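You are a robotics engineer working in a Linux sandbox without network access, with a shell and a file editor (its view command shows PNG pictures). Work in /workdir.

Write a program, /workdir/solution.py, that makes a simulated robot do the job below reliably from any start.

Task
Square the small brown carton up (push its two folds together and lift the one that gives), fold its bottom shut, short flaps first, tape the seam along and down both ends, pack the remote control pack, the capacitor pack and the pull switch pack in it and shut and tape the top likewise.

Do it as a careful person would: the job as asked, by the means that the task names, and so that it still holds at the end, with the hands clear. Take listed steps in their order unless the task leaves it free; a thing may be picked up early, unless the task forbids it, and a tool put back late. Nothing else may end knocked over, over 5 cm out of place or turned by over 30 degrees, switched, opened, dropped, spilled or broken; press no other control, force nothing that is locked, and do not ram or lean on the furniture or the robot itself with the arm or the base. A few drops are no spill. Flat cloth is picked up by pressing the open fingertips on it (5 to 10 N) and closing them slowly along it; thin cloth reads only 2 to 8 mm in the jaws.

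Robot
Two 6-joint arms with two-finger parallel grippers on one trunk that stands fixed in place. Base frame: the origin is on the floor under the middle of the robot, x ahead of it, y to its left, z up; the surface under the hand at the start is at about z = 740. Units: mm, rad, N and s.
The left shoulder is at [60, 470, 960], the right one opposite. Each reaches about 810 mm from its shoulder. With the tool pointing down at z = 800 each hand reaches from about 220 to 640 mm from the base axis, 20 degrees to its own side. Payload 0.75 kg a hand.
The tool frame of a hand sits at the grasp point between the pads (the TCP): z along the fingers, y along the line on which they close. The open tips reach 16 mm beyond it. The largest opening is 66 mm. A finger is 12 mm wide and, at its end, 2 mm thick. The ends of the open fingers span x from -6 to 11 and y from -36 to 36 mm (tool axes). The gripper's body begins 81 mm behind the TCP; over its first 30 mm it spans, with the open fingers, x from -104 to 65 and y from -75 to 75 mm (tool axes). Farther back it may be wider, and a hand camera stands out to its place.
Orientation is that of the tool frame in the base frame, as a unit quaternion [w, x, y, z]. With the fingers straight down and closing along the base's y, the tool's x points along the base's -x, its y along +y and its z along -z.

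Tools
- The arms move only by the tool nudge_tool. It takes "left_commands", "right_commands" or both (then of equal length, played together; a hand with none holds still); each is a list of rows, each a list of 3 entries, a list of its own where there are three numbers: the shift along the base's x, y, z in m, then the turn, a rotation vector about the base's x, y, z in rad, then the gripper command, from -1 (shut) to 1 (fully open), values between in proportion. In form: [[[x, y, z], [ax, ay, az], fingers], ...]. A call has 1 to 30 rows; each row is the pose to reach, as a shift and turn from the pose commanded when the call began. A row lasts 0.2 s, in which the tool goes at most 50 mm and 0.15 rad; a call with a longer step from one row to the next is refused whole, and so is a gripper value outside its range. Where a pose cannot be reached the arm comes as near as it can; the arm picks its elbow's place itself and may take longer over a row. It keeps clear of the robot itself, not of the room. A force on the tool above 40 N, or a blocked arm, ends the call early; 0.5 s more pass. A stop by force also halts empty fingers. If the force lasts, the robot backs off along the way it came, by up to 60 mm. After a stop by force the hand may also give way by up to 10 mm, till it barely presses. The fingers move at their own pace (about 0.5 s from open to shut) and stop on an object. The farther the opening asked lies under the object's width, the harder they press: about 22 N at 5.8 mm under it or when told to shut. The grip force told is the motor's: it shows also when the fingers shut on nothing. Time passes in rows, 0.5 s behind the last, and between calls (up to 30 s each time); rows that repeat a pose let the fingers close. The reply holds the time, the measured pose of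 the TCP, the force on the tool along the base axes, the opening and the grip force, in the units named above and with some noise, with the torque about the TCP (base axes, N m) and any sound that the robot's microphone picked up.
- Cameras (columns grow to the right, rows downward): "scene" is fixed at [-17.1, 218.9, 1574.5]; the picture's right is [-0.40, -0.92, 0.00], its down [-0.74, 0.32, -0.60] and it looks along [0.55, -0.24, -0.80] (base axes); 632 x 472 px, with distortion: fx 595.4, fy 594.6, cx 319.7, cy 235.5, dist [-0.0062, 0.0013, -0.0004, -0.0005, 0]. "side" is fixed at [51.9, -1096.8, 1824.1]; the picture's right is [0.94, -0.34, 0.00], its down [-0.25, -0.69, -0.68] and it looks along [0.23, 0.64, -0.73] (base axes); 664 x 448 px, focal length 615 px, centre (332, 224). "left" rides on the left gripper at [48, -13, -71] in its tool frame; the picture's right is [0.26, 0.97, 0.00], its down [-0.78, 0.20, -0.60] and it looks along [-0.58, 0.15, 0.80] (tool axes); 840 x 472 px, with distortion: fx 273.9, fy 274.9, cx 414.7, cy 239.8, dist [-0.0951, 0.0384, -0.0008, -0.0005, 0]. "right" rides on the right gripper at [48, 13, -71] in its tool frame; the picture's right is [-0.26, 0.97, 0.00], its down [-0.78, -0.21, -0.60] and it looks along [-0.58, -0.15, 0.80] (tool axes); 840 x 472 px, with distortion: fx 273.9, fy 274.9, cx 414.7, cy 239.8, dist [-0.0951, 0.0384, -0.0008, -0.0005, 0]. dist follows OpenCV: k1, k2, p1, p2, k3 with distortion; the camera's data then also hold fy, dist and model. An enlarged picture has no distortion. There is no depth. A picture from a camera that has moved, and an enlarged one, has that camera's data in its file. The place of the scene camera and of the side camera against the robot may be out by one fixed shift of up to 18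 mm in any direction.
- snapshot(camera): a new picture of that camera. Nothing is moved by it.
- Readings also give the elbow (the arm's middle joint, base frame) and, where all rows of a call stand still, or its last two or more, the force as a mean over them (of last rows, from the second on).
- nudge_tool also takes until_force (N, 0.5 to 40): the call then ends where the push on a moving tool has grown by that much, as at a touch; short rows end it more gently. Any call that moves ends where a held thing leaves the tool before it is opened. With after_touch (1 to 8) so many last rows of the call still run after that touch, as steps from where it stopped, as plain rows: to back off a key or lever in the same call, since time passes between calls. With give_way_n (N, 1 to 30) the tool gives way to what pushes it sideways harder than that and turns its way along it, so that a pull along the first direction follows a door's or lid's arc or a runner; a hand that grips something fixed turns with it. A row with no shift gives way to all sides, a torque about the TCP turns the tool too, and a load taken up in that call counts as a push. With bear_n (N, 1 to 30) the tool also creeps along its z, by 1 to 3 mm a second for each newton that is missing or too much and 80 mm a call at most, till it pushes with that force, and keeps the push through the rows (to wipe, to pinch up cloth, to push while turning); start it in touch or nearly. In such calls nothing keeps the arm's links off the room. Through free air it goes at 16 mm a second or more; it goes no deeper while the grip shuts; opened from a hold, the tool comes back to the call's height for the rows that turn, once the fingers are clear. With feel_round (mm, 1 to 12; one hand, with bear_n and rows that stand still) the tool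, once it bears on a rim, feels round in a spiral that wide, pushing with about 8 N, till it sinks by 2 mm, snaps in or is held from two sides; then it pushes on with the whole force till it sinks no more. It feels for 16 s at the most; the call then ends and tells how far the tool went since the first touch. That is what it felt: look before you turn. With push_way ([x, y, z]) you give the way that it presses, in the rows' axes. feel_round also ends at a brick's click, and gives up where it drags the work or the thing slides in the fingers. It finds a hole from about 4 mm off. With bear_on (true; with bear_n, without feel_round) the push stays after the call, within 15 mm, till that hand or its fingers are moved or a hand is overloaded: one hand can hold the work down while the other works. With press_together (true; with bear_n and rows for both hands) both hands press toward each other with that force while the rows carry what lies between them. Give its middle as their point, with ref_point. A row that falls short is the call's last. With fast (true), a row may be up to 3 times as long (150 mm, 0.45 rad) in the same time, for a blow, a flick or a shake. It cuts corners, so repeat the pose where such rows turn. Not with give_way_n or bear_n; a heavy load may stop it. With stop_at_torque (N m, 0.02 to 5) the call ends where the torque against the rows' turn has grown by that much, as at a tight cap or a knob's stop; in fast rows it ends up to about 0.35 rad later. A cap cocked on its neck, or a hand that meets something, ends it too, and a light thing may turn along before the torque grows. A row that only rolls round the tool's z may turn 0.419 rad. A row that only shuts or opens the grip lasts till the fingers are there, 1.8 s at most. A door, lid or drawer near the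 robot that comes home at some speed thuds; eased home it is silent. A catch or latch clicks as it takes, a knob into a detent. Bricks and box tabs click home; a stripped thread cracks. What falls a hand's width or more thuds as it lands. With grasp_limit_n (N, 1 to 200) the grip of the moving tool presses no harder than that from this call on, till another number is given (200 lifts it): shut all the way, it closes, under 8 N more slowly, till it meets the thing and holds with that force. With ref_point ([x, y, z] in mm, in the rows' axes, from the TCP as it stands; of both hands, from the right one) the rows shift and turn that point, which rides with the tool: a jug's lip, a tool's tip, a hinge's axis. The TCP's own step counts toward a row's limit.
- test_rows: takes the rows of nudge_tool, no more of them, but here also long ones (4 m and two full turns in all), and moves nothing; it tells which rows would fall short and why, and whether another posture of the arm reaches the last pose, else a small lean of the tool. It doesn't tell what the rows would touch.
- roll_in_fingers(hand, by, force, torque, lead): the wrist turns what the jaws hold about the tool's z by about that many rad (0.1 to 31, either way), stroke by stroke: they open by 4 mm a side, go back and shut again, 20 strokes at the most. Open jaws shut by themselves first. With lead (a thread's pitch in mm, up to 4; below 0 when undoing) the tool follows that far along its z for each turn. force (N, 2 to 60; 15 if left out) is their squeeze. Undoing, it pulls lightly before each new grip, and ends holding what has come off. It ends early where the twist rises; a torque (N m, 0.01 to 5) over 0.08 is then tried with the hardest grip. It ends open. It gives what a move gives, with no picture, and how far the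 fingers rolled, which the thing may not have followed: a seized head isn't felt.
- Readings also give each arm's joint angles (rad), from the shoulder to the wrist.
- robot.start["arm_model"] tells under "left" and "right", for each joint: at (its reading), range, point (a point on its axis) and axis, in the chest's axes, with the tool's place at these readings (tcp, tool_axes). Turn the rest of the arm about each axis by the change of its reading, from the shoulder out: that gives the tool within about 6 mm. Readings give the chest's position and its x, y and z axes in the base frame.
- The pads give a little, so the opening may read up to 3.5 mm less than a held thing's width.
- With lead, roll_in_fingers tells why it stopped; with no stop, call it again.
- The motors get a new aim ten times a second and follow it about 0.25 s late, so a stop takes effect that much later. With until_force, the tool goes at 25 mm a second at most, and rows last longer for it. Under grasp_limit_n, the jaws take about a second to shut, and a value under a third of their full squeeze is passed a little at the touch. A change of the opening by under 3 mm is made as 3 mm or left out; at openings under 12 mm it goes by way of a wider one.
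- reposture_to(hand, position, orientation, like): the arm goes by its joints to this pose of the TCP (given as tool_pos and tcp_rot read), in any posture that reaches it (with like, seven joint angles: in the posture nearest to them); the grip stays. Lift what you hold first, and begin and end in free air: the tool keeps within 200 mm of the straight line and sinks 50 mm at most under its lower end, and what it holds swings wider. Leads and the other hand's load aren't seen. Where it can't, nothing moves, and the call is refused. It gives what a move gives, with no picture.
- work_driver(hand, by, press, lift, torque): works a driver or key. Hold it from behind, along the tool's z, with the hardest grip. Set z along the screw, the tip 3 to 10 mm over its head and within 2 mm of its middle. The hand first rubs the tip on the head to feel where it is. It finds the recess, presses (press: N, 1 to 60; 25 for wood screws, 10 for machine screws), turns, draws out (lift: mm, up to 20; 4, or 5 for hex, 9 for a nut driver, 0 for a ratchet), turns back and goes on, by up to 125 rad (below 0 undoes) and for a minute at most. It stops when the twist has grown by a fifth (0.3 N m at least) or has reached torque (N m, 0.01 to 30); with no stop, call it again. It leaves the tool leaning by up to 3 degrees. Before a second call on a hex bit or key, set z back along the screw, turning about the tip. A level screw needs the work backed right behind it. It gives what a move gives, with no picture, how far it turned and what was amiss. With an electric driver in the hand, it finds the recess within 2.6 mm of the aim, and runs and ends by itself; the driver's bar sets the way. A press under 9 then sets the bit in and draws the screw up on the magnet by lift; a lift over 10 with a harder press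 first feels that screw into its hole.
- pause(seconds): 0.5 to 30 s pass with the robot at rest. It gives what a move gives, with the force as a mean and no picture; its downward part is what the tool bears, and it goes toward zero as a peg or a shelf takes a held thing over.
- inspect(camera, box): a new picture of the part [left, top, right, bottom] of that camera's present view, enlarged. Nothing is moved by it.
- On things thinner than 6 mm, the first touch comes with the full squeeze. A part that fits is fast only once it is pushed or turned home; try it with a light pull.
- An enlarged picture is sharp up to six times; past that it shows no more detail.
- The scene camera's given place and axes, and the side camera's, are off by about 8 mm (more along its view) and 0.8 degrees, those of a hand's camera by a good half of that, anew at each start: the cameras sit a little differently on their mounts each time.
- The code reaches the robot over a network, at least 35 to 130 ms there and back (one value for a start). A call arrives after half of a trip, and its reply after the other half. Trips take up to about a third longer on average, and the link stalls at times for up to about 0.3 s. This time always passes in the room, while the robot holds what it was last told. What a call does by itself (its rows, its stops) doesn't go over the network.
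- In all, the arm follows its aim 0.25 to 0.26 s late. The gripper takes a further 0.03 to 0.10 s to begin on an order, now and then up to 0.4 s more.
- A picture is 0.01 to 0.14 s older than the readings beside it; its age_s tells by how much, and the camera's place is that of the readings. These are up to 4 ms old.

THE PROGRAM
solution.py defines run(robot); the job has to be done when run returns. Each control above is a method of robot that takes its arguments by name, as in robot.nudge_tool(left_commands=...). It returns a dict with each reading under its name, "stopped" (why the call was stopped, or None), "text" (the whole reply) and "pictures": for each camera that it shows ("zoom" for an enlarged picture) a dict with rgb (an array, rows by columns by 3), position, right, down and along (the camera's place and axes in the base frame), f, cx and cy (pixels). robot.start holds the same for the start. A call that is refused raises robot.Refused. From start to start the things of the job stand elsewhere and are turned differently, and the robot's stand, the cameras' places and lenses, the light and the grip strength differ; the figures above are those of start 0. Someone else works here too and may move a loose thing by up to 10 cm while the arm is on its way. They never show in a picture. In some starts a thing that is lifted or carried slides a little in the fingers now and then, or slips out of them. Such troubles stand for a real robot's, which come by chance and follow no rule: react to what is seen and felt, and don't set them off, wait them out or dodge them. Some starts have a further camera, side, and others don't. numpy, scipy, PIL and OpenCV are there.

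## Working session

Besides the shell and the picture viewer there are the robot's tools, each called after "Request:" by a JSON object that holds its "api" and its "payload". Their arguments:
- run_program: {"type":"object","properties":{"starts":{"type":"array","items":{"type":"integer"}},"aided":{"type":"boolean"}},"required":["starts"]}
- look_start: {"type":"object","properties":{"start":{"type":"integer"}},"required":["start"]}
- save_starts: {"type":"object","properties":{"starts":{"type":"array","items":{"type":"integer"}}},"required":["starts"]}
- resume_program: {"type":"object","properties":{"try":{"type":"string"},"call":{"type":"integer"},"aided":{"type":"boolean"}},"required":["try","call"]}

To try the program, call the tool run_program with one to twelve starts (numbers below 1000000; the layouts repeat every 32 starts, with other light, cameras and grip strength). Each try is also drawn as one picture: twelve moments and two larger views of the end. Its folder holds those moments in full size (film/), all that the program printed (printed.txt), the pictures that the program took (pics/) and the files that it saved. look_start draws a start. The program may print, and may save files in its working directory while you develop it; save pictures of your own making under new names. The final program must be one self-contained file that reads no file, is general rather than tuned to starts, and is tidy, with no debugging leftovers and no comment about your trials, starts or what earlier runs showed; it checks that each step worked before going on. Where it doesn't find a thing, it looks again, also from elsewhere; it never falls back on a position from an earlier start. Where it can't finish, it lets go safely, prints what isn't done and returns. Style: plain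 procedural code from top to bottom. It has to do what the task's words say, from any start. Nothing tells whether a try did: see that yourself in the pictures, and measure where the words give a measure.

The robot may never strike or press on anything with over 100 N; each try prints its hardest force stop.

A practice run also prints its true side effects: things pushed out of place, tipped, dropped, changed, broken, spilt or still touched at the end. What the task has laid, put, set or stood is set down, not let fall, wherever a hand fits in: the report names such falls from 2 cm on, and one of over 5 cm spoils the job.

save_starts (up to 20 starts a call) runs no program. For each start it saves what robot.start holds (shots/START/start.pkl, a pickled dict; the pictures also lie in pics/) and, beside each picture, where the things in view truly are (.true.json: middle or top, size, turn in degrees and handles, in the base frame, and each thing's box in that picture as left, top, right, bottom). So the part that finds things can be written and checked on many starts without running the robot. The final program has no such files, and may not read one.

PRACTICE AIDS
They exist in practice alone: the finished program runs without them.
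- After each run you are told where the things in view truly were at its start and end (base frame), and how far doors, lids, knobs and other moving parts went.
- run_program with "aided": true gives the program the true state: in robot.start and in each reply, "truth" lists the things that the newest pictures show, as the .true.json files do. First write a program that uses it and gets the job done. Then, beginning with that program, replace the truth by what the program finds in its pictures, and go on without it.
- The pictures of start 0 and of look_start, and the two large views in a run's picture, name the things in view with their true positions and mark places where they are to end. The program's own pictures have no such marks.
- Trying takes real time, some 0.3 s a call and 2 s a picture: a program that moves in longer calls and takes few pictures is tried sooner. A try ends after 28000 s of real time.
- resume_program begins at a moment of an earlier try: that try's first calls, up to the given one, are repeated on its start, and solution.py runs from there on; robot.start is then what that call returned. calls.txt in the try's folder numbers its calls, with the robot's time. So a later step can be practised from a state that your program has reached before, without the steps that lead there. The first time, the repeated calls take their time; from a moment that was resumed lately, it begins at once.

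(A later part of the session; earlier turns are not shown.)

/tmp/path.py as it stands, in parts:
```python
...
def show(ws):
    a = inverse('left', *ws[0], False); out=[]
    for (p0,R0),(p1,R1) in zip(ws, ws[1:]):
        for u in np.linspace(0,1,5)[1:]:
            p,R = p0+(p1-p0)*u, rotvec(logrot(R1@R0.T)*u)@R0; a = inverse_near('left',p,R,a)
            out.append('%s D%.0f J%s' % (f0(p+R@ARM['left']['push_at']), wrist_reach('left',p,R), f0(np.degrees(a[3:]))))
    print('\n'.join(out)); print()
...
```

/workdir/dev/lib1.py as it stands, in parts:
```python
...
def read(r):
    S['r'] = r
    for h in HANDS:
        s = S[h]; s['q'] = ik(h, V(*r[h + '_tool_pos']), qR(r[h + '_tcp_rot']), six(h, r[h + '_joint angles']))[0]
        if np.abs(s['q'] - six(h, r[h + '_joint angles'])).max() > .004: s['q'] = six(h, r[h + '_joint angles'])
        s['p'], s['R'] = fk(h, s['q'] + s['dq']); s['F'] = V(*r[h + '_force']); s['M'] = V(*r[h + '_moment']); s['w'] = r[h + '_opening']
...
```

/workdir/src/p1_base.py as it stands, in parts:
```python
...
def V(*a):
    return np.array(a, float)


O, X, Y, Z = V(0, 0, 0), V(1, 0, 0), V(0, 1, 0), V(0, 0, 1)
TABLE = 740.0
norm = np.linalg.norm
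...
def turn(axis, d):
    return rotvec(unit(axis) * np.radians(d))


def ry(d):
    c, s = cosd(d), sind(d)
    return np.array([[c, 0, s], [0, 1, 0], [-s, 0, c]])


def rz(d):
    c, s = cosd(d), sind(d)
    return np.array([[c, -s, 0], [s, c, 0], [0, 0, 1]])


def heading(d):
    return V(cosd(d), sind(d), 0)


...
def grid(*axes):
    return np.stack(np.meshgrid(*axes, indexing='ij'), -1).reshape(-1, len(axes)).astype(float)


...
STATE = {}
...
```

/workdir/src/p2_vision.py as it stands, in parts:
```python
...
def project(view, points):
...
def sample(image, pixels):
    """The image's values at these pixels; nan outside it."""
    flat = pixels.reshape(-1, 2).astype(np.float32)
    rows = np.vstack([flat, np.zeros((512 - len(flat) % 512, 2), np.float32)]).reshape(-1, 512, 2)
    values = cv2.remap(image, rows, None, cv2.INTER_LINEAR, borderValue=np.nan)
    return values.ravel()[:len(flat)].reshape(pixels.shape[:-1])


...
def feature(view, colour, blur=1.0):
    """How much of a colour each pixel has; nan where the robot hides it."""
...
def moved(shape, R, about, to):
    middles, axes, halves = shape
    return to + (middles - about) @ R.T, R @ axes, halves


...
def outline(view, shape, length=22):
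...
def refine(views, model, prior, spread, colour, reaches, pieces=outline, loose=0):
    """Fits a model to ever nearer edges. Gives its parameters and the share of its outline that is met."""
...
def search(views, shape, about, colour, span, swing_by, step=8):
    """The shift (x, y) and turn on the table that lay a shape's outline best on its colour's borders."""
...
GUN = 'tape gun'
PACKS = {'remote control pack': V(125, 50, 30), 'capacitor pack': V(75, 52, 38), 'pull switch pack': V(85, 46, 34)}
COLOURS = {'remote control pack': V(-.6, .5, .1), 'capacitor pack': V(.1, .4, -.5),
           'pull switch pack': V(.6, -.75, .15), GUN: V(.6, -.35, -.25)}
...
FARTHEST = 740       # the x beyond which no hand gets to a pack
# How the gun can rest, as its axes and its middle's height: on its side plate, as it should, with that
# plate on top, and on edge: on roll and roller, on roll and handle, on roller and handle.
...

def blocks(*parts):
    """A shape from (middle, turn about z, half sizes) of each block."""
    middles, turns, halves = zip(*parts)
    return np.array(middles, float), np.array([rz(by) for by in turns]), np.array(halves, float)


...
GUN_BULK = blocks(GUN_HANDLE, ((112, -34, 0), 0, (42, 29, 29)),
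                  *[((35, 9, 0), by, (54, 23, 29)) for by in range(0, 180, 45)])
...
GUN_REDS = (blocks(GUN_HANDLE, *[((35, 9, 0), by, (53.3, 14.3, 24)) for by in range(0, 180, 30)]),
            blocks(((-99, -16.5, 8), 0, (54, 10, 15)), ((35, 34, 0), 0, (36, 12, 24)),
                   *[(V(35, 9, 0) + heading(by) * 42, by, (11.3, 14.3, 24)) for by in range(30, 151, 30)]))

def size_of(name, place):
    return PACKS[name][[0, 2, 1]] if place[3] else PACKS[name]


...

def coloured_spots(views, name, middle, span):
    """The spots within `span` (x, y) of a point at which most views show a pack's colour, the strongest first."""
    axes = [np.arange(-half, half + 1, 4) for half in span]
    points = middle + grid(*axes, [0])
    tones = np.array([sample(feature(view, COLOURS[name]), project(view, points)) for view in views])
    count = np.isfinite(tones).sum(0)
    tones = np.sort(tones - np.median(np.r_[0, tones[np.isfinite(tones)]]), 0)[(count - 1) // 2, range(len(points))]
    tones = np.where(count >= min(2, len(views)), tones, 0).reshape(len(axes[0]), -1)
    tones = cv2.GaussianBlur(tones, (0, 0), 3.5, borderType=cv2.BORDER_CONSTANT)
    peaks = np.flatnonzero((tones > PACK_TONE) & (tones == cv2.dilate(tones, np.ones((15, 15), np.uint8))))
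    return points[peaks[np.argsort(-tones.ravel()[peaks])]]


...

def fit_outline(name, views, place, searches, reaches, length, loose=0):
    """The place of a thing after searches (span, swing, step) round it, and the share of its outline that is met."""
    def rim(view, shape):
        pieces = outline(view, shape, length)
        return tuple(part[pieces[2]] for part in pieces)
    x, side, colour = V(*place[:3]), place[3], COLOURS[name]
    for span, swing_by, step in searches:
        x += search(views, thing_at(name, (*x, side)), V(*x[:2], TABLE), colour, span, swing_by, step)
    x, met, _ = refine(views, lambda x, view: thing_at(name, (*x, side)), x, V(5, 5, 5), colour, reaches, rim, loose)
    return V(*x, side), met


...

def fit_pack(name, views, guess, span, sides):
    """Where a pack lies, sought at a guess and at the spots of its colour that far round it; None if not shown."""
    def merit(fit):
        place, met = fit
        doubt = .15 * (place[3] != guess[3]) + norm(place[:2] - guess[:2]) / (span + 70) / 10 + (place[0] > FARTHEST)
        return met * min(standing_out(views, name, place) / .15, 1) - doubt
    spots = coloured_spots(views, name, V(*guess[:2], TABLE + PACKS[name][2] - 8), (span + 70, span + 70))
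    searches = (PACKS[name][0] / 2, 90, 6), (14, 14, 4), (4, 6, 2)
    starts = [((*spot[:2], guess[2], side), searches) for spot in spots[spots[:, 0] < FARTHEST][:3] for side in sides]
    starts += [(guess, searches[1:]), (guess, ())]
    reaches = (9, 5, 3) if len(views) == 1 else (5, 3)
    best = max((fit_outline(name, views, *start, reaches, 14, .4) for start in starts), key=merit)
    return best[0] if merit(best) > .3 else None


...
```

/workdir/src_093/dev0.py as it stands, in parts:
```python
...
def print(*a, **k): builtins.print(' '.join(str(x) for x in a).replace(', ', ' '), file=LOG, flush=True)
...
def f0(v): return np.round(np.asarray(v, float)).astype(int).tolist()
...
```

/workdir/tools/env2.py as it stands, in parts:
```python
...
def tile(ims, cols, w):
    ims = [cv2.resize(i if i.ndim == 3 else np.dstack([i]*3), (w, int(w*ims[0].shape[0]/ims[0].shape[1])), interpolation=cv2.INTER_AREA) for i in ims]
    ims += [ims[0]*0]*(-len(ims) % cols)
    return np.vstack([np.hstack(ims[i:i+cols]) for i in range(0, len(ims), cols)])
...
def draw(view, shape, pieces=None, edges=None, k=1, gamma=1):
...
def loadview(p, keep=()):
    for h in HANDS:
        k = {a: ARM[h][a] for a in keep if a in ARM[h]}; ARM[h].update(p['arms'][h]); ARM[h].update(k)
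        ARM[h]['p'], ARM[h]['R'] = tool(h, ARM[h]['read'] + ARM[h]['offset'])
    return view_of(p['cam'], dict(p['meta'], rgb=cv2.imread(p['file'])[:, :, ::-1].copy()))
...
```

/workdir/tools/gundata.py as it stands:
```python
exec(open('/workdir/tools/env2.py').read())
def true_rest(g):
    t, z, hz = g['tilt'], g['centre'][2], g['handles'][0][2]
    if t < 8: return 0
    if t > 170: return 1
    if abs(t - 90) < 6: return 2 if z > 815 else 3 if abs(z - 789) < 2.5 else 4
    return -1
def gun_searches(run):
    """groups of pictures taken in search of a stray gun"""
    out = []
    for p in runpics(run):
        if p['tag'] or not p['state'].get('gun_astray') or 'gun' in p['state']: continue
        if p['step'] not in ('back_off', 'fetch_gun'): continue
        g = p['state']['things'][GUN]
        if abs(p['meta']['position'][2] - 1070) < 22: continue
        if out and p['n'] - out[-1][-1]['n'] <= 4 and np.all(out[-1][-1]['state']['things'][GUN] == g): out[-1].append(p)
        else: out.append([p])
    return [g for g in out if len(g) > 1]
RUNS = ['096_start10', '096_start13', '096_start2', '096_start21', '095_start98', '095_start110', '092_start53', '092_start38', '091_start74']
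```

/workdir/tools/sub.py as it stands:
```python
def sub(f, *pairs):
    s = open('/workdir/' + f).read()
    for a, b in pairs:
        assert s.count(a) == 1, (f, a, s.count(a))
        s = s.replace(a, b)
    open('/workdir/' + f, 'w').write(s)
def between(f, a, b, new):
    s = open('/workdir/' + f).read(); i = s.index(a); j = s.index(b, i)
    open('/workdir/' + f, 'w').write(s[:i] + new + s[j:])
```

View /workdir/view/a.png

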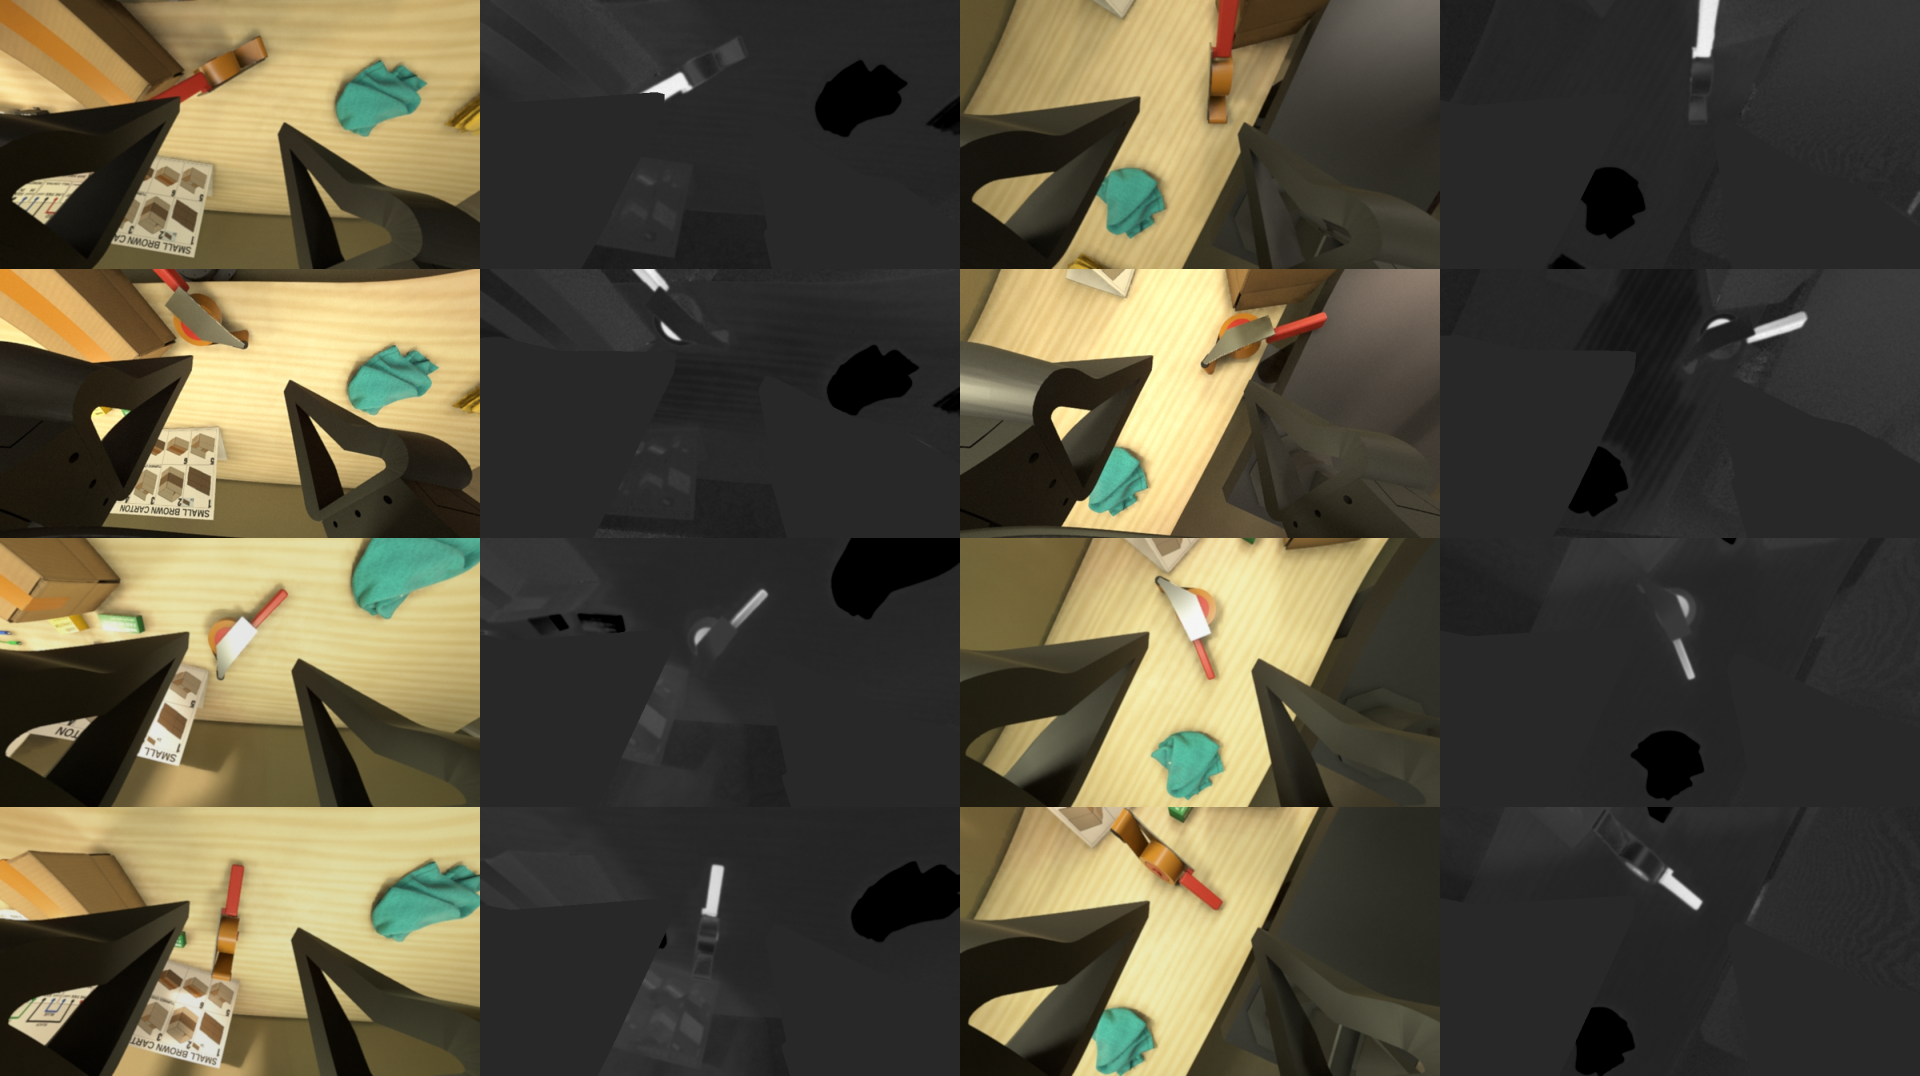

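```bash
cd /workdir; cp -r src src_096; python3 - <<'E'
exec(open('/workdir/tools/sub.py').read())
s = open('src/p2_vision.py').read()
a, b = s.index("# How the gun can rest"), s.index("def blocks(*parts)")
s = s[:a] + "\n\n" + s[b:]
a, b = s.index("def size_of(name, place)"), s.index("def coloured_spots(")
s = s[:a] + '''GUN_HULL = np.vstack([grid([-154], (-26.5, -6.5), (-15, 15))]
                     + [V(x, y, z) + heading(by) * radius for x, y, radius in ((35, 9, 54), (139.5, -47.5, 12))
                        for z in (-29, 27) for by in range(0, 360, 20)])
# Points that are its red handle, that are not, and that are its roll and roller: (points, colour, weight).
HANDLE_RED = V(1, -1.5, .5)
GUN_MARKS = [(grid(range(-145, -40, 20), [-16.5], [0]), HANDLE_RED, 1),
             (V((-175, -16.5, 0), (-100, 18, 0), (-100, -51, 0), (90, -16.5, 0)), HANDLE_RED, -.6),
             (V((10, 38, 0), (35, 48, 0), (60, 38, 0), (139.5, -47.5, 0)), COLOURS[GUN], .6)]
# How it can rest (roll, pitch): on its side plate, as it should, plate on top, three ways on edge, and leaning.
GUN_RESTS = [(0, 0), (180, 0), (-90, 49), (-90, -20), (90, -6), (0, 22), (180, 22)]


def size_of(name, place):
    return PACKS[name][[0, 2, 1]] if place[3] else PACKS[name]


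def gun_frame(place):
    axes = rz(place[2]) @ ry(place[4]) @ turn(X, place[3])
    return V(*place[:2], TABLE - (GUN_HULL @ axes[2]).min()), axes


def thing_at(name, place, whole=False):
    """The shape on the table of a pack at (x, y, yaw, whether on its side) or the gun at (x, y, yaw, roll, pitch)."""
    if name == GUN:
        middle, axes = gun_frame(place)
        return moved(GUN_BULK if whole else GUN_REDS[int(axes[2, 2] < -.5)], axes, O, middle)
    half = size_of(name, place) / 2
    return blocks((V(*place[:2], TABLE + half[2]), place[2], half))


''' + s[b:]
a, b = s.index("def fit_outline("), s.index("def fit_pack(")
s = s[:a] + '''def fit_outline(name, views, place, searches, reaches, length, loose=0, free=3):
    """The place of a thing after searches (span, swing, step) round it, and the share of its outline that is met.

    Only the first `free` figures of the place are fitted.
    """
    def rim(view, shape):
        pieces = outline(view, shape, length)
        return tuple(part[pieces[2]] for part in pieces)

    def model(x, view=None):
        return thing_at(name, (*x, *place[free:]))
    x = V(*place[:free])
    for span, swing_by, step in searches:
        x[:3] += search(views, model(x), V(*x[:2], TABLE), COLOURS[name], span, swing_by, step)
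    x, met, _ = refine(views, model, x, np.full(free, 5), COLOURS[name], reaches, rim, loose)
    return V(*x, *place[free:]), met


def gun_colouring(views, place, shifts):
    """How well, up to about 1, the views' colours fit the gun at a place, for each of these shifts."""
    middle, axes = gun_frame(place)
    total = np.zeros(len(shifts))
    for view in views:
        for points, colour, weight in GUN_MARKS:
            image = feature(view, colour, 2)
            tones = sample(image, project(view, middle + points @ axes.T + shifts[:, None]))
            total += weight * np.nan_to_num(np.tanh(4 * (tones - np.nanmedian(image[::16, ::16])))).mean(1)
    return total / len(views) / 1.4


def fit_gun(views, guess, span, rests):
    """The gun's place, sought that far round a guess in each of these rests; None if the views do not show it."""
    def merit(fit):
        place, met = fit
        return met + gun_colouring(views, place, O[None])[0] - .06 * (tuple(place[3:]) not in GUN_RESTS[:5])
    shifts, fits = grid(*[np.arange(-span, span + 1, 10)] * 2, [0]), []
    for rest in rests:
        places = [V(*guess[:2], guess[2] + by, *rest) for by in range(-180, 180, 9)]
        scores = np.array([gun_colouring(views, place, shifts) for place in places])
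        yaw, at = np.unravel_index(scores.argmax(), scores.shape)
        fits.append(fit_outline(GUN, views, places[yaw] + np.r_[shifts[at], 0, 0], [(12, 8, 4)], (5, 3), 22))
    if len(rests) > 1:
        fits += [fit_outline(GUN, views, place, (), (9, 6, 3), 22, free=5) for place, _ in sorted(fits, key=merit)[-3:]]
    best = max(fits, key=merit)
    return best[0] if merit(best) > .9 else None


''' + s[b:]
open('src/p2_vision.py', 'w').write(s)
E
cat > tools/evalgun.py <<'E'
exec(open('/workdir/tools/gundata.py').read())
import time
LAST = []
_fo = fit_outline
def fit_outline(*a, **k):
    r = _fo(*a, **k); LAST.append(r); return r
for run in sys.argv[1:] or RUNS:
    for g in gun_searches(run):
        STATE.update(g[-1]['state']); t = g[-1]['T']['red tape gun']; guess = STATE['things'][GUN]
        views = [loadview(p) for p in g]; LAST.clear(); t0 = time.time()
        place = fit_gun(views, guess, 220, GUN_RESTS)
        gauge = g[-1]['gauge'] * (1, 1, 0); rows = []
        for p, met in LAST:
            m, ax = gun_frame(p); c = gun_colouring(views, p, O[None])[0]
            err = max(norm(m - gauge - t['centre']), norm(m + ax @ V(-93.6, -16.5, 0) - gauge - t['handles'][0]))
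            rows.append((met + c - .06 * (tuple(p[3:]) not in GUN_RESTS[:5]), met, c, err, p))
        rows.sort(key=lambda r: -r[0]); b = rows[0]; wrong = [r for r in rows if r[3] > 25]
        print(run[4:], g[-1]['n'], len(g), 'rest', true_rest(t), 't%d' % t['tilt'], '| %.2f met %.2f col %.2f err %3.0f' % b[:4], f0(b[4][3:]), '| wrong %.2f' % (wrong[0][0] if wrong else 0), 'NONE' if place is None else 'BAD' if b[3] > 12 else '', '%.0fs' % (time.time() - t0), flush=True)
E
(OMP_NUM_THREADS=1 python3 tools/evalgun.py 096_start10 096_start2 092_start53 > /tmp/e1.txt 2>&1 & OMP_NUM_THREADS=1 python3 tools/evalgun.py 096_start13 096_start21 095_start98 > /tmp/e2.txt 2>&1; wait); cat /tmp/e1.txt /tmp/e2.txt
```

```text
start10 243 2 rest 3 t90 | 1.50 met 0.65 col 0.85 err   2 [-90, -20] | wrong 1.30  2s
start10 258 2 rest 0 t0 | 1.71 met 0.82 col 0.89 err   3 [0, 0] | wrong 1.06  2s
start10 274 2 rest 0 t0 | 1.58 met 0.67 col 0.91 err   0 [0, 0] | wrong 1.07  2s
start10 301 2 rest 0 t0 | 1.65 met 0.83 col 0.88 err   5 [-4, -3] | wrong 1.02  1s
start10 339 2 rest 0 t0 | 1.33 met 0.41 col 0.92 err  22 [0, 0] | wrong 1.15 BAD 2s
start10 354 2 rest 0 t0 | 1.73 met 0.76 col 0.98 err   1 [0, 0] | wrong 1.34  2s
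start10 386 2 rest 1 t176 | 1.54 met 0.74 col 0.80 err   7 [180, 0] | wrong 1.06  2s
start10 413 2 rest 1 t176 | 1.46 met 0.59 col 0.86 err   6 [180, 0] | wrong 0.98  2s
start10 429 2 rest 1 t176 | 1.25 met 0.41 col 0.84 err   6 [180, 0] | wrong 0.93  1s
start10 450 2 rest 1 t176 | 1.55 met 0.63 col 0.92 err   7 [180, 0] | wrong 1.03  1s
start10 473 2 rest 0 t0 | 1.73 met 0.82 col 0.91 err   3 [0, 0] | wrong 1.02  1s
start10 512 2 rest 0 t0 | 1.37 met 0.81 col 0.62 err   3 [0, 0] | wrong 0.90  2s
start10 534 2 rest 0 t0 | 1.70 met 0.79 col 0.91 err   3 [0, 0] | wrong 1.01  1s
start10 568 2 rest 0 t0 | 1.64 met 0.91 col 0.73 err   4 [0, 0] | wrong 1.22  2s
start10 590 2 rest 0 t0 | 1.73 met 0.81 col 0.92 err   3 [0, 0] | wrong 1.05  2s
start10 625 2 rest 0 t0 | 1.27 met 0.52 col 0.81 err  10 [0, 0] | wrong 0.95  2s
start10 650 2 rest 3 t90 | 1.56 met 0.78 col 0.77 err   2 [-90, -20] | wrong 1.01  1s
start10 664 2 rest 3 t90 | 1.58 met 0.76 col 0.82 err   5 [-90, -20] | wrong 1.03  1s
start10 680 2 rest 1 t176 | 1.49 met 0.64 col 0.85 err   6 [180, 0] | wrong 1.27  2s
start10 696 2 rest 1 t176 | 0.78 met 0.15 col 0.63 err 150 [180, 0] | wrong 0.78 NONE 1s
start10 711 2 rest 1 t176 | 1.47 met 0.58 col 0.89 err   6 [180, 0] | wrong 1.07  2s
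start10 733 2 rest 0 t0 | 1.74 met 0.82 col 0.91 err   3 [0, 0] | wrong 1.03  2s
start10 767 2 rest 1 t175 | 1.49 met 0.65 col 0.84 err   6 [180, 0] | wrong 0.92  2s
start10 789 2 rest 0 t0 | 1.65 met 0.83 col 0.88 err   5 [-4, -2] | wrong 1.02  2s
start10 827 2 rest 0 t0 | 1.62 met 0.72 col 0.90 err   3 [0, 0] | wrong 1.04  2s
start10 850 2 rest 0 t0 | 1.73 met 0.81 col 0.92 err   3 [0, 0] | wrong 1.02  2s
start2 261 3 rest 2 t90 | 1.31 met 0.57 col 0.80 err 150 [-87, -20] | wrong 1.31 BAD 2s
start2 275 2 rest 2 t90 | 1.21 met 0.54 col 0.68 err 146 [-90, -20] | wrong 1.21 BAD 1s
start2 291 2 rest 2 t90 | 1.41 met 0.60 col 0.82 err  77 [-90, 49] | wrong 1.41 BAD 2s
start2 305 2 rest 2 t90 | 1.32 met 0.55 col 0.83 err  61 [-92, 50] | wrong 1.32 BAD 1s
start2 320 2 rest 2 t90 | 1.34 met 0.58 col 0.76 err  76 [-90, 49] | wrong 1.34 BAD 2s
start2 334 2 rest 2 t90 | 1.32 met 0.55 col 0.83 err  61 [-92, 50] | wrong 1.32 BAD 2s
start2 349 2 rest 2 t90 | 1.41 met 0.60 col 0.81 err  77 [-90, 49] | wrong 1.41 BAD 2s
start2 363 2 rest 2 t90 | 1.30 met 0.53 col 0.83 err  61 [-92, 50] | wrong 1.30 BAD 2s
start2 379 2 rest 2 t90 | 1.36 met 0.60 col 0.76 err  76 [-90, 49] | wrong 1.36 BAD 1s
start2 393 2 rest 2 t90 | 1.23 met 0.65 col 0.58 err  79 [-90, 49] | wrong 1.23 BAD 2s
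start53 560 6 rest 2 t90 | 1.21 met 0.66 col 0.54 err   1 [-90, 49] | wrong 0.76  5s
start13 244 4 rest 2 t90 | 1.02 met 0.19 col 0.88 err 137 [-1, 19] | wrong 1.02 BAD 3s
start13 259 2 rest 0 t0 | 1.79 met 0.89 col 0.90 err   4 [0, 0] | wrong 1.00  2s
start13 284 2 rest 0 t0 | 1.77 met 0.84 col 0.93 err   5 [0, 0] | wrong 0.90  2s
start13 309 2 rest 3 t90 | 1.47 met 0.79 col 0.69 err  14 [90, -6] | wrong 1.39 BAD 2s
start13 324 2 rest 0 t0 | 1.75 met 0.91 col 0.83 err   5 [0, 0] | wrong 1.14  2s
start13 351 2 rest 1 t176 | 1.70 met 0.75 col 0.95 err   7 [180, 0] | wrong 1.07  2s
start13 373 2 rest 0 t0 | 1.81 met 0.89 col 0.92 err   1 [0, 0] | wrong 1.01  2s
start13 406 2 rest 3 t90 | 1.52 met 0.79 col 0.73 err   4 [-90, -20] | wrong 1.22  2s
start13 422 2 rest 1 t176 | 1.34 met 0.56 col 0.78 err   6 [180, 0] | wrong 1.09  1s
start13 445 2 rest 0 t0 | 1.82 met 0.90 col 0.92 err   1 [0, 0] | wrong 1.00  2s
start13 478 2 rest 0 t0 | 1.58 met 0.85 col 0.73 err   5 [0, 0] | wrong 1.24  1s
start13 502 2 rest 0 t0 | 1.58 met 0.78 col 0.80 err   3 [0, 0] | wrong 0.69  1s
start13 529 2 rest 1 t176 | 1.37 met 0.59 col 0.78 err   7 [180, 0] | wrong 1.33  1s
start13 552 2 rest 0 t0 | 1.81 met 0.89 col 0.92 err   2 [0, 0] | wrong 1.08  2s
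start13 585 2 rest 0 t0 | 1.24 met 0.52 col 0.72 err  24 [-90, -20] | wrong 1.07 BAD 1s
start13 612 2 rest 1 t175 | 1.65 met 0.73 col 0.91 err   7 [180, 0] | wrong 1.21  1s
start13 635 2 rest 0 t0 | 1.79 met 0.88 col 0.92 err   2 [0, 0] | wrong 1.03  1s
start13 668 2 rest 0 t0 | 1.49 met 0.88 col 0.61 err   5 [0, 0] | wrong 0.93  2s
start13 695 2 rest 1 t176 | 1.35 met 0.57 col 0.78 err   6 [180, 0] | wrong 1.05  2s
start13 719 2 rest 0 t0 | 1.81 met 0.90 col 0.91 err   2 [0, 0] | wrong 1.06  2s
start13 752 2 rest 0 t0 | 1.15 met 0.48 col 0.67 err  29 [-90, -20] | wrong 1.15 BAD 1s
start13 774 2 rest 0 t0 | 1.82 met 0.91 col 0.91 err   2 [0, 0] | wrong 1.10  2s
start13 807 2 rest 0 t0 | 1.56 met 0.87 col 0.69 err   4 [0, 0] | wrong 1.06  1s
start13 829 2 rest 0 t0 | 1.81 met 0.89 col 0.92 err   2 [0, 0] | wrong 1.03  1s
start21 246 2 rest 0 t0 | 1.87 met 0.91 col 0.95 err   3 [0, 0] | wrong 1.11  1s
start21 269 2 rest 0 t0 | 1.79 met 0.87 col 0.93 err   1 [0, 0] | wrong 1.06  2s
start21 302 2 rest -1 t156 | 1.08 met 0.29 col 0.79 err  68 [180, 0] | wrong 1.08 BAD 2s
start21 333 6 rest -1 t156 | 1.44 met 0.55 col 0.95 err   8 [196, 20] | wrong 1.11  5s
start21 368 6 rest -1 t156 | 1.48 met 0.58 col 0.96 err  10 [197, 20] | wrong 1.23  5s
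start21 400 6 rest -1 t157 | 1.51 met 0.58 col 0.98 err  10 [196, 20] | wrong 1.16  4s
start21 430 6 rest -1 t157 | 1.30 met 0.41 col 0.95 err  22 [192, 22] | wrong 1.07 BAD 5s
start21 455 3 rest -1 t157 | 1.48 met 0.49 col 1.04 err  32 [187, 24] | wrong 1.48 BAD 3s
start21 477 2 rest -1 t157 | 1.53 met 0.52 col 1.06 err  31 [175, 22] | wrong 1.53 BAD 2s
start21 503 3 rest 1 t174 | 1.00 met 0.33 col 0.67 err 140 [180, 0] | wrong 1.00 BAD 2s
start21 518 2 rest 1 t174 | 1.43 met 0.54 col 0.89 err   9 [180, 0] | wrong 1.14  1s
start21 543 2 rest 1 t174 | 1.47 met 0.60 col 0.87 err  10 [180, 0] | wrong 1.01  2s
start98 232 2 rest 2 t90 | 1.11 met 0.27 col 0.90 err 121 [1, 24] | wrong 1.11 BAD 2s
start98 254 2 rest 3 t90 | 1.31 met 0.57 col 0.75 err  14 [-90, -20] | wrong 1.18 BAD 1s
start98 280 4 rest 3 t90 | 1.53 met 0.75 col 0.78 err   2 [-90, -20] | wrong 1.13  3s
start98 306 4 rest 3 t90 | 1.52 met 0.73 col 0.78 err   2 [-90, -20] | wrong 1.18  3s
start98 331 4 rest 3 t90 | 1.51 met 0.73 col 0.78 err   2 [-90, -20] | wrong 1.10  3s
start98 356 4 rest 3 t90 | 1.48 met 0.71 col 0.78 err   1 [-90, -20] | wrong 1.18  3s
```

```bash
cd /workdir; cat > /tmp/t3.py <<'E'
exec(open('/workdir/tools/gundata.py').read())
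ims = []
for run, n in (('096_start2', 291), ('096_start13', 244), ('095_start98', 232), ('096_start21', 477)):
    g = [g for g in gun_searches(run) if g[-1]['n'] == n][0]; t = g[-1]['T']['red tape gun']; STATE.update(g[-1]['state'])
    views = [loadview(p) for p in g]; rest = GUN_RESTS[true_rest(t)] if true_rest(t) >= 0 else (195, 20)
    place = V(*(V(*t['centre']) + g[-1]['gauge'])[:2], t['yaw'], *rest)
    m, ax = gun_frame(place); print(run, 'z', f0(m), f0(t['centre']), f0(m + ax @ V(-93.6, -16.5, 0)), f0(t['handles'][0]))
    p2, met = fit_outline(GUN, views, place, (), (5, 3), 22); print('   ', f0(p2), round(met, 2), gun_colouring(views, place, O[None]), [gun_colouring([v], place, O[None]) for v in views])
    best = fit_gun(views, STATE['things'][GUN], 220, GUN_RESTS); print('   best', f0(best))
    for v in views[-2:]:
        im = draw(v, thing_at(GUN, place))
        for pts, col, w in GUN_MARKS:
            for q in project(v, m + pts @ ax.T): cv2.circle(im, tuple(q.astype(int)), 2, (255, 255, 255) if w == 1 else (0, 0, 0) if w < 0 else (0, 255, 0), -1)
        ims.append(im[:330])
show(tile(ims, 2, 840))
E
python3 /tmp/t3.py
```

```text
096_start2 z [351, 189, 826] [351, 189, 827] [372, 144, 908] [372, 145, 908]
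    [351, 188, 116, -90, 49] 0.66 [0.56] [array([0.66]), array([0.47])]
   best [376, 116, -65, -90, 49]
096_start13 z [377, 214, 826] [374, 210, 827] [368, 166, 908] [365, 162, 908]
    [374, 217, 79, -90, 49] 0.69 [0.66] [array([0.41]), array([0.67]), array([0.88]), array([0.7])]
   best [352, 79, -111, -1, 19]
095_start98 z [353, 232, 826] [354, 233, 827] [326, 191, 908] [327, 192, 908]
    [354, 231, 56, -90, 49] 0.66 [0.69] [array([0.69]), array([0.68])]
   best [296, 126, -129, 1, 24]
096_start21 z [302, 197, 806] [297, 196, 797] [230, 148, 842] [223, 146, 830]
    [301, 198, 46, 195, 20] 0.62 [1.05] [array([0.99]), array([1.1])]
   best [310, 203, -315, 175, 22]
```

View /workdir/view/a.png

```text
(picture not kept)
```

```bash
cd /workdir; python3 - <<'E'
exec(open('/workdir/tools/sub.py').read())
s = open('src/p2_vision.py').read()
a, b = s.index("GUN_MARKS = "), s.index("# How it can rest (roll")
s = s[:a] + '''GUN_MARKS = [(grid(range(-145, -40, 20), [-16.5], [0]), HANDLE_RED, .5),
             (np.vstack([grid([-100], (-52, 19), (-36, 36)), grid((-172, -185), [-16.5], [0])]), HANDLE_RED, -.25),
             (V((10, 38, 0), (35, 48, 0), (60, 38, 0), (139.5, -47.5, 0)), COLOURS[GUN], .4)]
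''' + s[b:]
open('src/p2_vision.py', 'w').write(s)
sub('src/p2_vision.py',
("""np.tanh(4 * (tones - np.nanmedian(image[::16, ::16])))).mean(1)
    return total / len(views) / 1.4""", """np.tanh(6 * (tones - np.nanmedian(image[::16, ::16])) - 1.2)).mean(1)
    return total / len(views)"""),
("""        yaw, at = np.unravel_index(scores.argmax(), scores.shape)
        fits.append(fit_outline(GUN, views, places[yaw] + np.r_[shifts[at], 0, 0], [(12, 8, 4)], (5, 3), 22))
""", """        yaw, at = np.unravel_index(scores.argmax(), scores.shape)
        fits += [fit_outline(GUN, views, places[yaw] + np.r_[shifts[at], 0, 0], searches, (5, 3), 22)
                 for searches in ([(35, 14, 7), (12, 8, 4)], [(12, 8, 4)])]
"""),
("sorted(fits, key=merit)[-3:]", "sorted(fits, key=merit)[-6:]"))
E
(OMP_NUM_THREADS=1 python3 tools/evalgun.py 096_start10 096_start2 092_start53 > /tmp/e1.txt 2>&1 & OMP_NUM_THREADS=1 python3 tools/evalgun.py 096_start13 096_start21 095_start98 > /tmp/e2.txt 2>&1; wait); cat /tmp/e1.txt /tmp/e2.txt | grep -E "BAD|NONE|rest (2|-1)|Error"; cat /tmp/e1.txt /tmp/e2.txt | grep -vE "BAD|NONE" | awk '{print $8}' | sort -n | tr '\n' ' '
```

```text
start10 429 2 rest 1 t176 | 1.09 met 0.46 col 0.63 err 194 [0, 0] | wrong 1.09 BAD 2s
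start10 696 2 rest 1 t176 | 0.57 met 0.21 col 0.35 err 146 [180, 0] | wrong 0.57 NONE 2s
start2 261 3 rest 2 t90 | 1.15 met 0.42 col 0.74 err  75 [-90, 49] | wrong 1.15 BAD 3s
start2 275 2 rest 2 t90 | 1.36 met 0.52 col 0.84 err  64 [-90, 49] | wrong 1.36 BAD 2s
start2 291 2 rest 2 t90 | 1.20 met 0.35 col 0.86 err  76 [-90, 49] | wrong 1.20 BAD 2s
start2 305 2 rest 2 t90 | 1.36 met 0.47 col 0.89 err  64 [-90, 49] | wrong 1.36 BAD 2s
start2 320 2 rest 2 t90 | 1.44 met 0.58 col 0.86 err  77 [-90, 49] | wrong 1.44 BAD 2s
start2 334 2 rest 2 t90 | 1.34 met 0.49 col 0.85 err  64 [-90, 49] | wrong 1.34 BAD 2s
start2 349 2 rest 2 t90 | 1.24 met 0.45 col 0.85 err  74 [-85, 46] | wrong 1.24 BAD 2s
start2 363 2 rest 2 t90 | 1.32 met 0.50 col 0.88 err  64 [-92, 49] | wrong 1.32 BAD 2s
start2 379 2 rest 2 t90 | 1.29 met 0.38 col 0.91 err  58 [-90, 49] | wrong 1.29 BAD 2s
start2 393 2 rest 2 t90 | 1.26 met 0.42 col 0.85 err  58 [-90, 49] | wrong 1.26 BAD 2s
start53 560 6 rest 2 t90 | 0.99 met 0.67 col 0.32 err   1 [-90, 49] | wrong 0.44  6s
start13 244 4 rest 2 t90 | 0.91 met 0.20 col 0.76 err  65 [-88, 49] | wrong 0.91 BAD 4s
start13 309 2 rest 3 t90 | 1.42 met 0.79 col 0.63 err  14 [90, -6] | wrong 1.28 BAD 2s
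start21 302 2 rest -1 t156 | 0.80 met 0.29 col 0.51 err  68 [180, 0] | wrong 0.80 NONE 2s
start21 333 6 rest -1 t156 | 1.10 met 0.55 col 0.61 err   8 [196, 20] | wrong 0.87  6s
start21 368 6 rest -1 t156 | 1.25 met 0.52 col 0.79 err  10 [194, 20] | wrong 1.00  6s
start21 400 6 rest -1 t157 | 1.27 met 0.58 col 0.75 err  10 [196, 20] | wrong 0.96  6s
start21 430 6 rest -1 t157 | 1.10 met 0.41 col 0.75 err  22 [192, 22] | wrong 0.87 BAD 6s
start21 455 3 rest -1 t157 | 1.40 met 0.49 col 0.96 err  32 [187, 24] | wrong 1.40 BAD 3s
start21 477 2 rest -1 t157 | 1.46 met 0.53 col 0.99 err  31 [175, 22] | wrong 1.46 BAD 2s
start98 232 2 rest 2 t90 | 1.28 met 0.51 col 0.83 err 201 [80, -6] | wrong 1.28 BAD 2s
0.99 1.01 1.10 1.12 1.18 1.19 1.20 1.23 1.23 1.25 1.25 1.25 1.25 1.27 1.27 1.29 1.30 1.30 1.33 1.33 1.33 1.33 1.35 1.36 1.37 1.39 1.39 1.39 1.40 1.41 1.42 1.42 1.43 1.43 1.44 1.44 1.45 1.45 1.45 1.46 1.46 1.46 1.47 1.47 1.51 1.53 1.54 1.54 1.54 1.54 1.54 1.55 1.55 1.55 1.56 1.58 1.59 1.64 1.68 1.68 
```

```bash
cd /workdir; cat > /tmp/t4.py <<'E'
exec(open('/workdir/tools/gundata.py').read())
for run, n in (('096_start2', 320), ('096_start13', 244), ('095_start98', 232), ('096_start10', 429), ('096_start10', 696)):
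    g = [g for g in gun_searches(run) if g[-1]['n'] == n][0]; t = g[-1]['T']['red tape gun']; STATE.update(g[-1]['state'])
    views = [loadview(p) for p in g]; rest = GUN_RESTS[true_rest(t)] if true_rest(t) >= 0 else (195, 20)
    place = V(*(V(*t['centre']) + g[-1]['gauge'])[:2], t['yaw'], *rest)
    best = fit_gun(views, STATE['things'][GUN], 220, GUN_RESTS)
    for nm, pl in (('true', place), ('best', best)):
        if pl is None: continue
        m, ax = gun_frame(pl); print(run, nm, f0(pl), gun_colouring(views, pl, O[None]), 'guess', f0(STATE['things'][GUN]))
        for v in views:
            print('     ', *[np.round(sample(feature(v, c, 2), project(v, m + pts @ ax.T)) - np.nanmedian(feature(v, c, 2)[::16, ::16]), 1) for pts, c, w in GUN_MARKS])
E
python3 /tmp/t4.py
```

```text
096_start2 true [351, 189, 115, -90, 49] [0.38] guess [326, 236, 116, 4]
      [nan nan nan  1.  1.  1.] [ 0. nan  0. nan nan nan] [0.6 0.2 0.2 0.1]
      [nan nan  1.  1.  1.  1.] [0.  0.1 0.  0.1 nan nan] [0.1 0.1 0.3 0.2]
096_start2 best [377, 117, -64, -90, 49] [0.86] guess [326, 236, 116, 4]
      [1. 1. 1. 1. 1. 1.] [nan  0.  0.  0.  1.  1.] [0.6 0.6 0.6 nan]
      [0.8 0.9 1.  1.  1.  1. ] [nan 0.  0.  0.1 0.5 0.3] [0.6 0.6 0.6 0.5]
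096_start13 true [377, 214, 79, -90, 49] [0.55] guess [386, 249, 0, 0]
      [nan nan nan nan  1.  1.] [0.  0.  nan 0.1 nan nan] [0.5 0.3 0.1 0.2]
      [nan 0.8 0.8 0.9 0.9 0.9] [0.  0.1 0.1 0.1 nan nan] [0.4 0.1 0.2 0.1]
      [0.7 0.8 0.9 0.9 0.9 0.9] [nan 0.1 nan 0.1 0.  0.1] [0.4 0.2 0.1 0.2]
      [nan 0.9 0.9 0.9 1.  1. ] [0.1 0.  0.1 0.1 nan nan] [0.3 0.2 0.3 0.2]
096_start13 best [374, 149, -73, -88, 49] [0.76] guess [386, 249, 0, 0]
      [1. 1. 1. 1. 1. 1.] [0.1 nan 0.  0.1 0.1 0.1] [0.3 0.2 0.4 0.5]
      [0.9 0.9 0.9 0.9 0.9 0.9] [ 0.1  0.  -0.   0.1  0.3  0.1] [0.5 0.6 0.5 0.4]
      [0.9 0.9 0.9 0.9 0.9 0.9] [0.1 nan 0.  0.  0.9 0.9] [0.3 0.2 0.4 0.4]
      [-0.  -0.   0.2  0.9  1.   0.9] [ nan  0.1 -0.   0.1 -0.  -0. ] [0.5 0.6 0.3 0.1]
095_start98 true [353, 232, 56, -90, 49] [0.56] guess [423, 295, 0, 0]
      [0.7 0.8 0.9 0.9 0.9 0.9] [ 0.  -0.   0.2  0.   0.1  0.1] [0.4 0.3 0.1 0.1]
      [0.4 0.5 0.6 0.7 0.8 0.8] [ 0.1 -0.   0.2  0.   nan  nan] [0.2 0.1 0.1 0.1]
095_start98 best [335, 141, 68, 80, -6] [0.83] guess [423, 295, 0, 0]
      [0.1 0.8 0.7 0.8 0.8 0.8] [0.  0.6 0.1 0.1 0.1 0.1] [0.5 0.5 0.5 0.3]
      [0.5 0.5 0.6 0.6 0.7 0.7] [0.1 0.1 0.1 0.1 0.5 0.4] [0.4 0.4 0.5 0.3]
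096_start10 true [507, 345, -47, 180, 0] [0.63] guess [578, 416, -42, 1]
      [0.7 0.7 0.7 0.6 0.6 0.5] [ 0.  0.  0.  0. -0. -0.] [0.1 0.2 0.3 nan]
      [0.7 0.7 0.7 0.6 0.6 0.5] [ 0.  0. -0.  0. -0. -0.] [ 0.1  0.2  0.2 -0.1]
096_start10 best [374, 485, 134, 0, 0] [0.63] guess [578, 416, -42, 1]
      [0.6 0.6 0.6 0.7 0.7 0.7] [0.  0.  0.  0.  0.1 0.1] [nan nan nan nan]
      [0.6 0.6 0.6 0.7 0.7 0.7] [ 0.   0.   0.  -0.   0.1  0.1] [nan nan nan -0.]
096_start10 true [402, 343, 1, 180, 0] [0.3] guess [485, 346, 1, 1]
      [nan nan 0.9 0.8 0.8 0.5] [nan  0.  0.  0. nan nan] [ 0.1  0.2  0.2 -0.1]
      [nan nan nan 0.9 0.8 0.4] [nan  0. -0.  0. nan nan] [ 0.3  0.3  0.2 -0.1]
```

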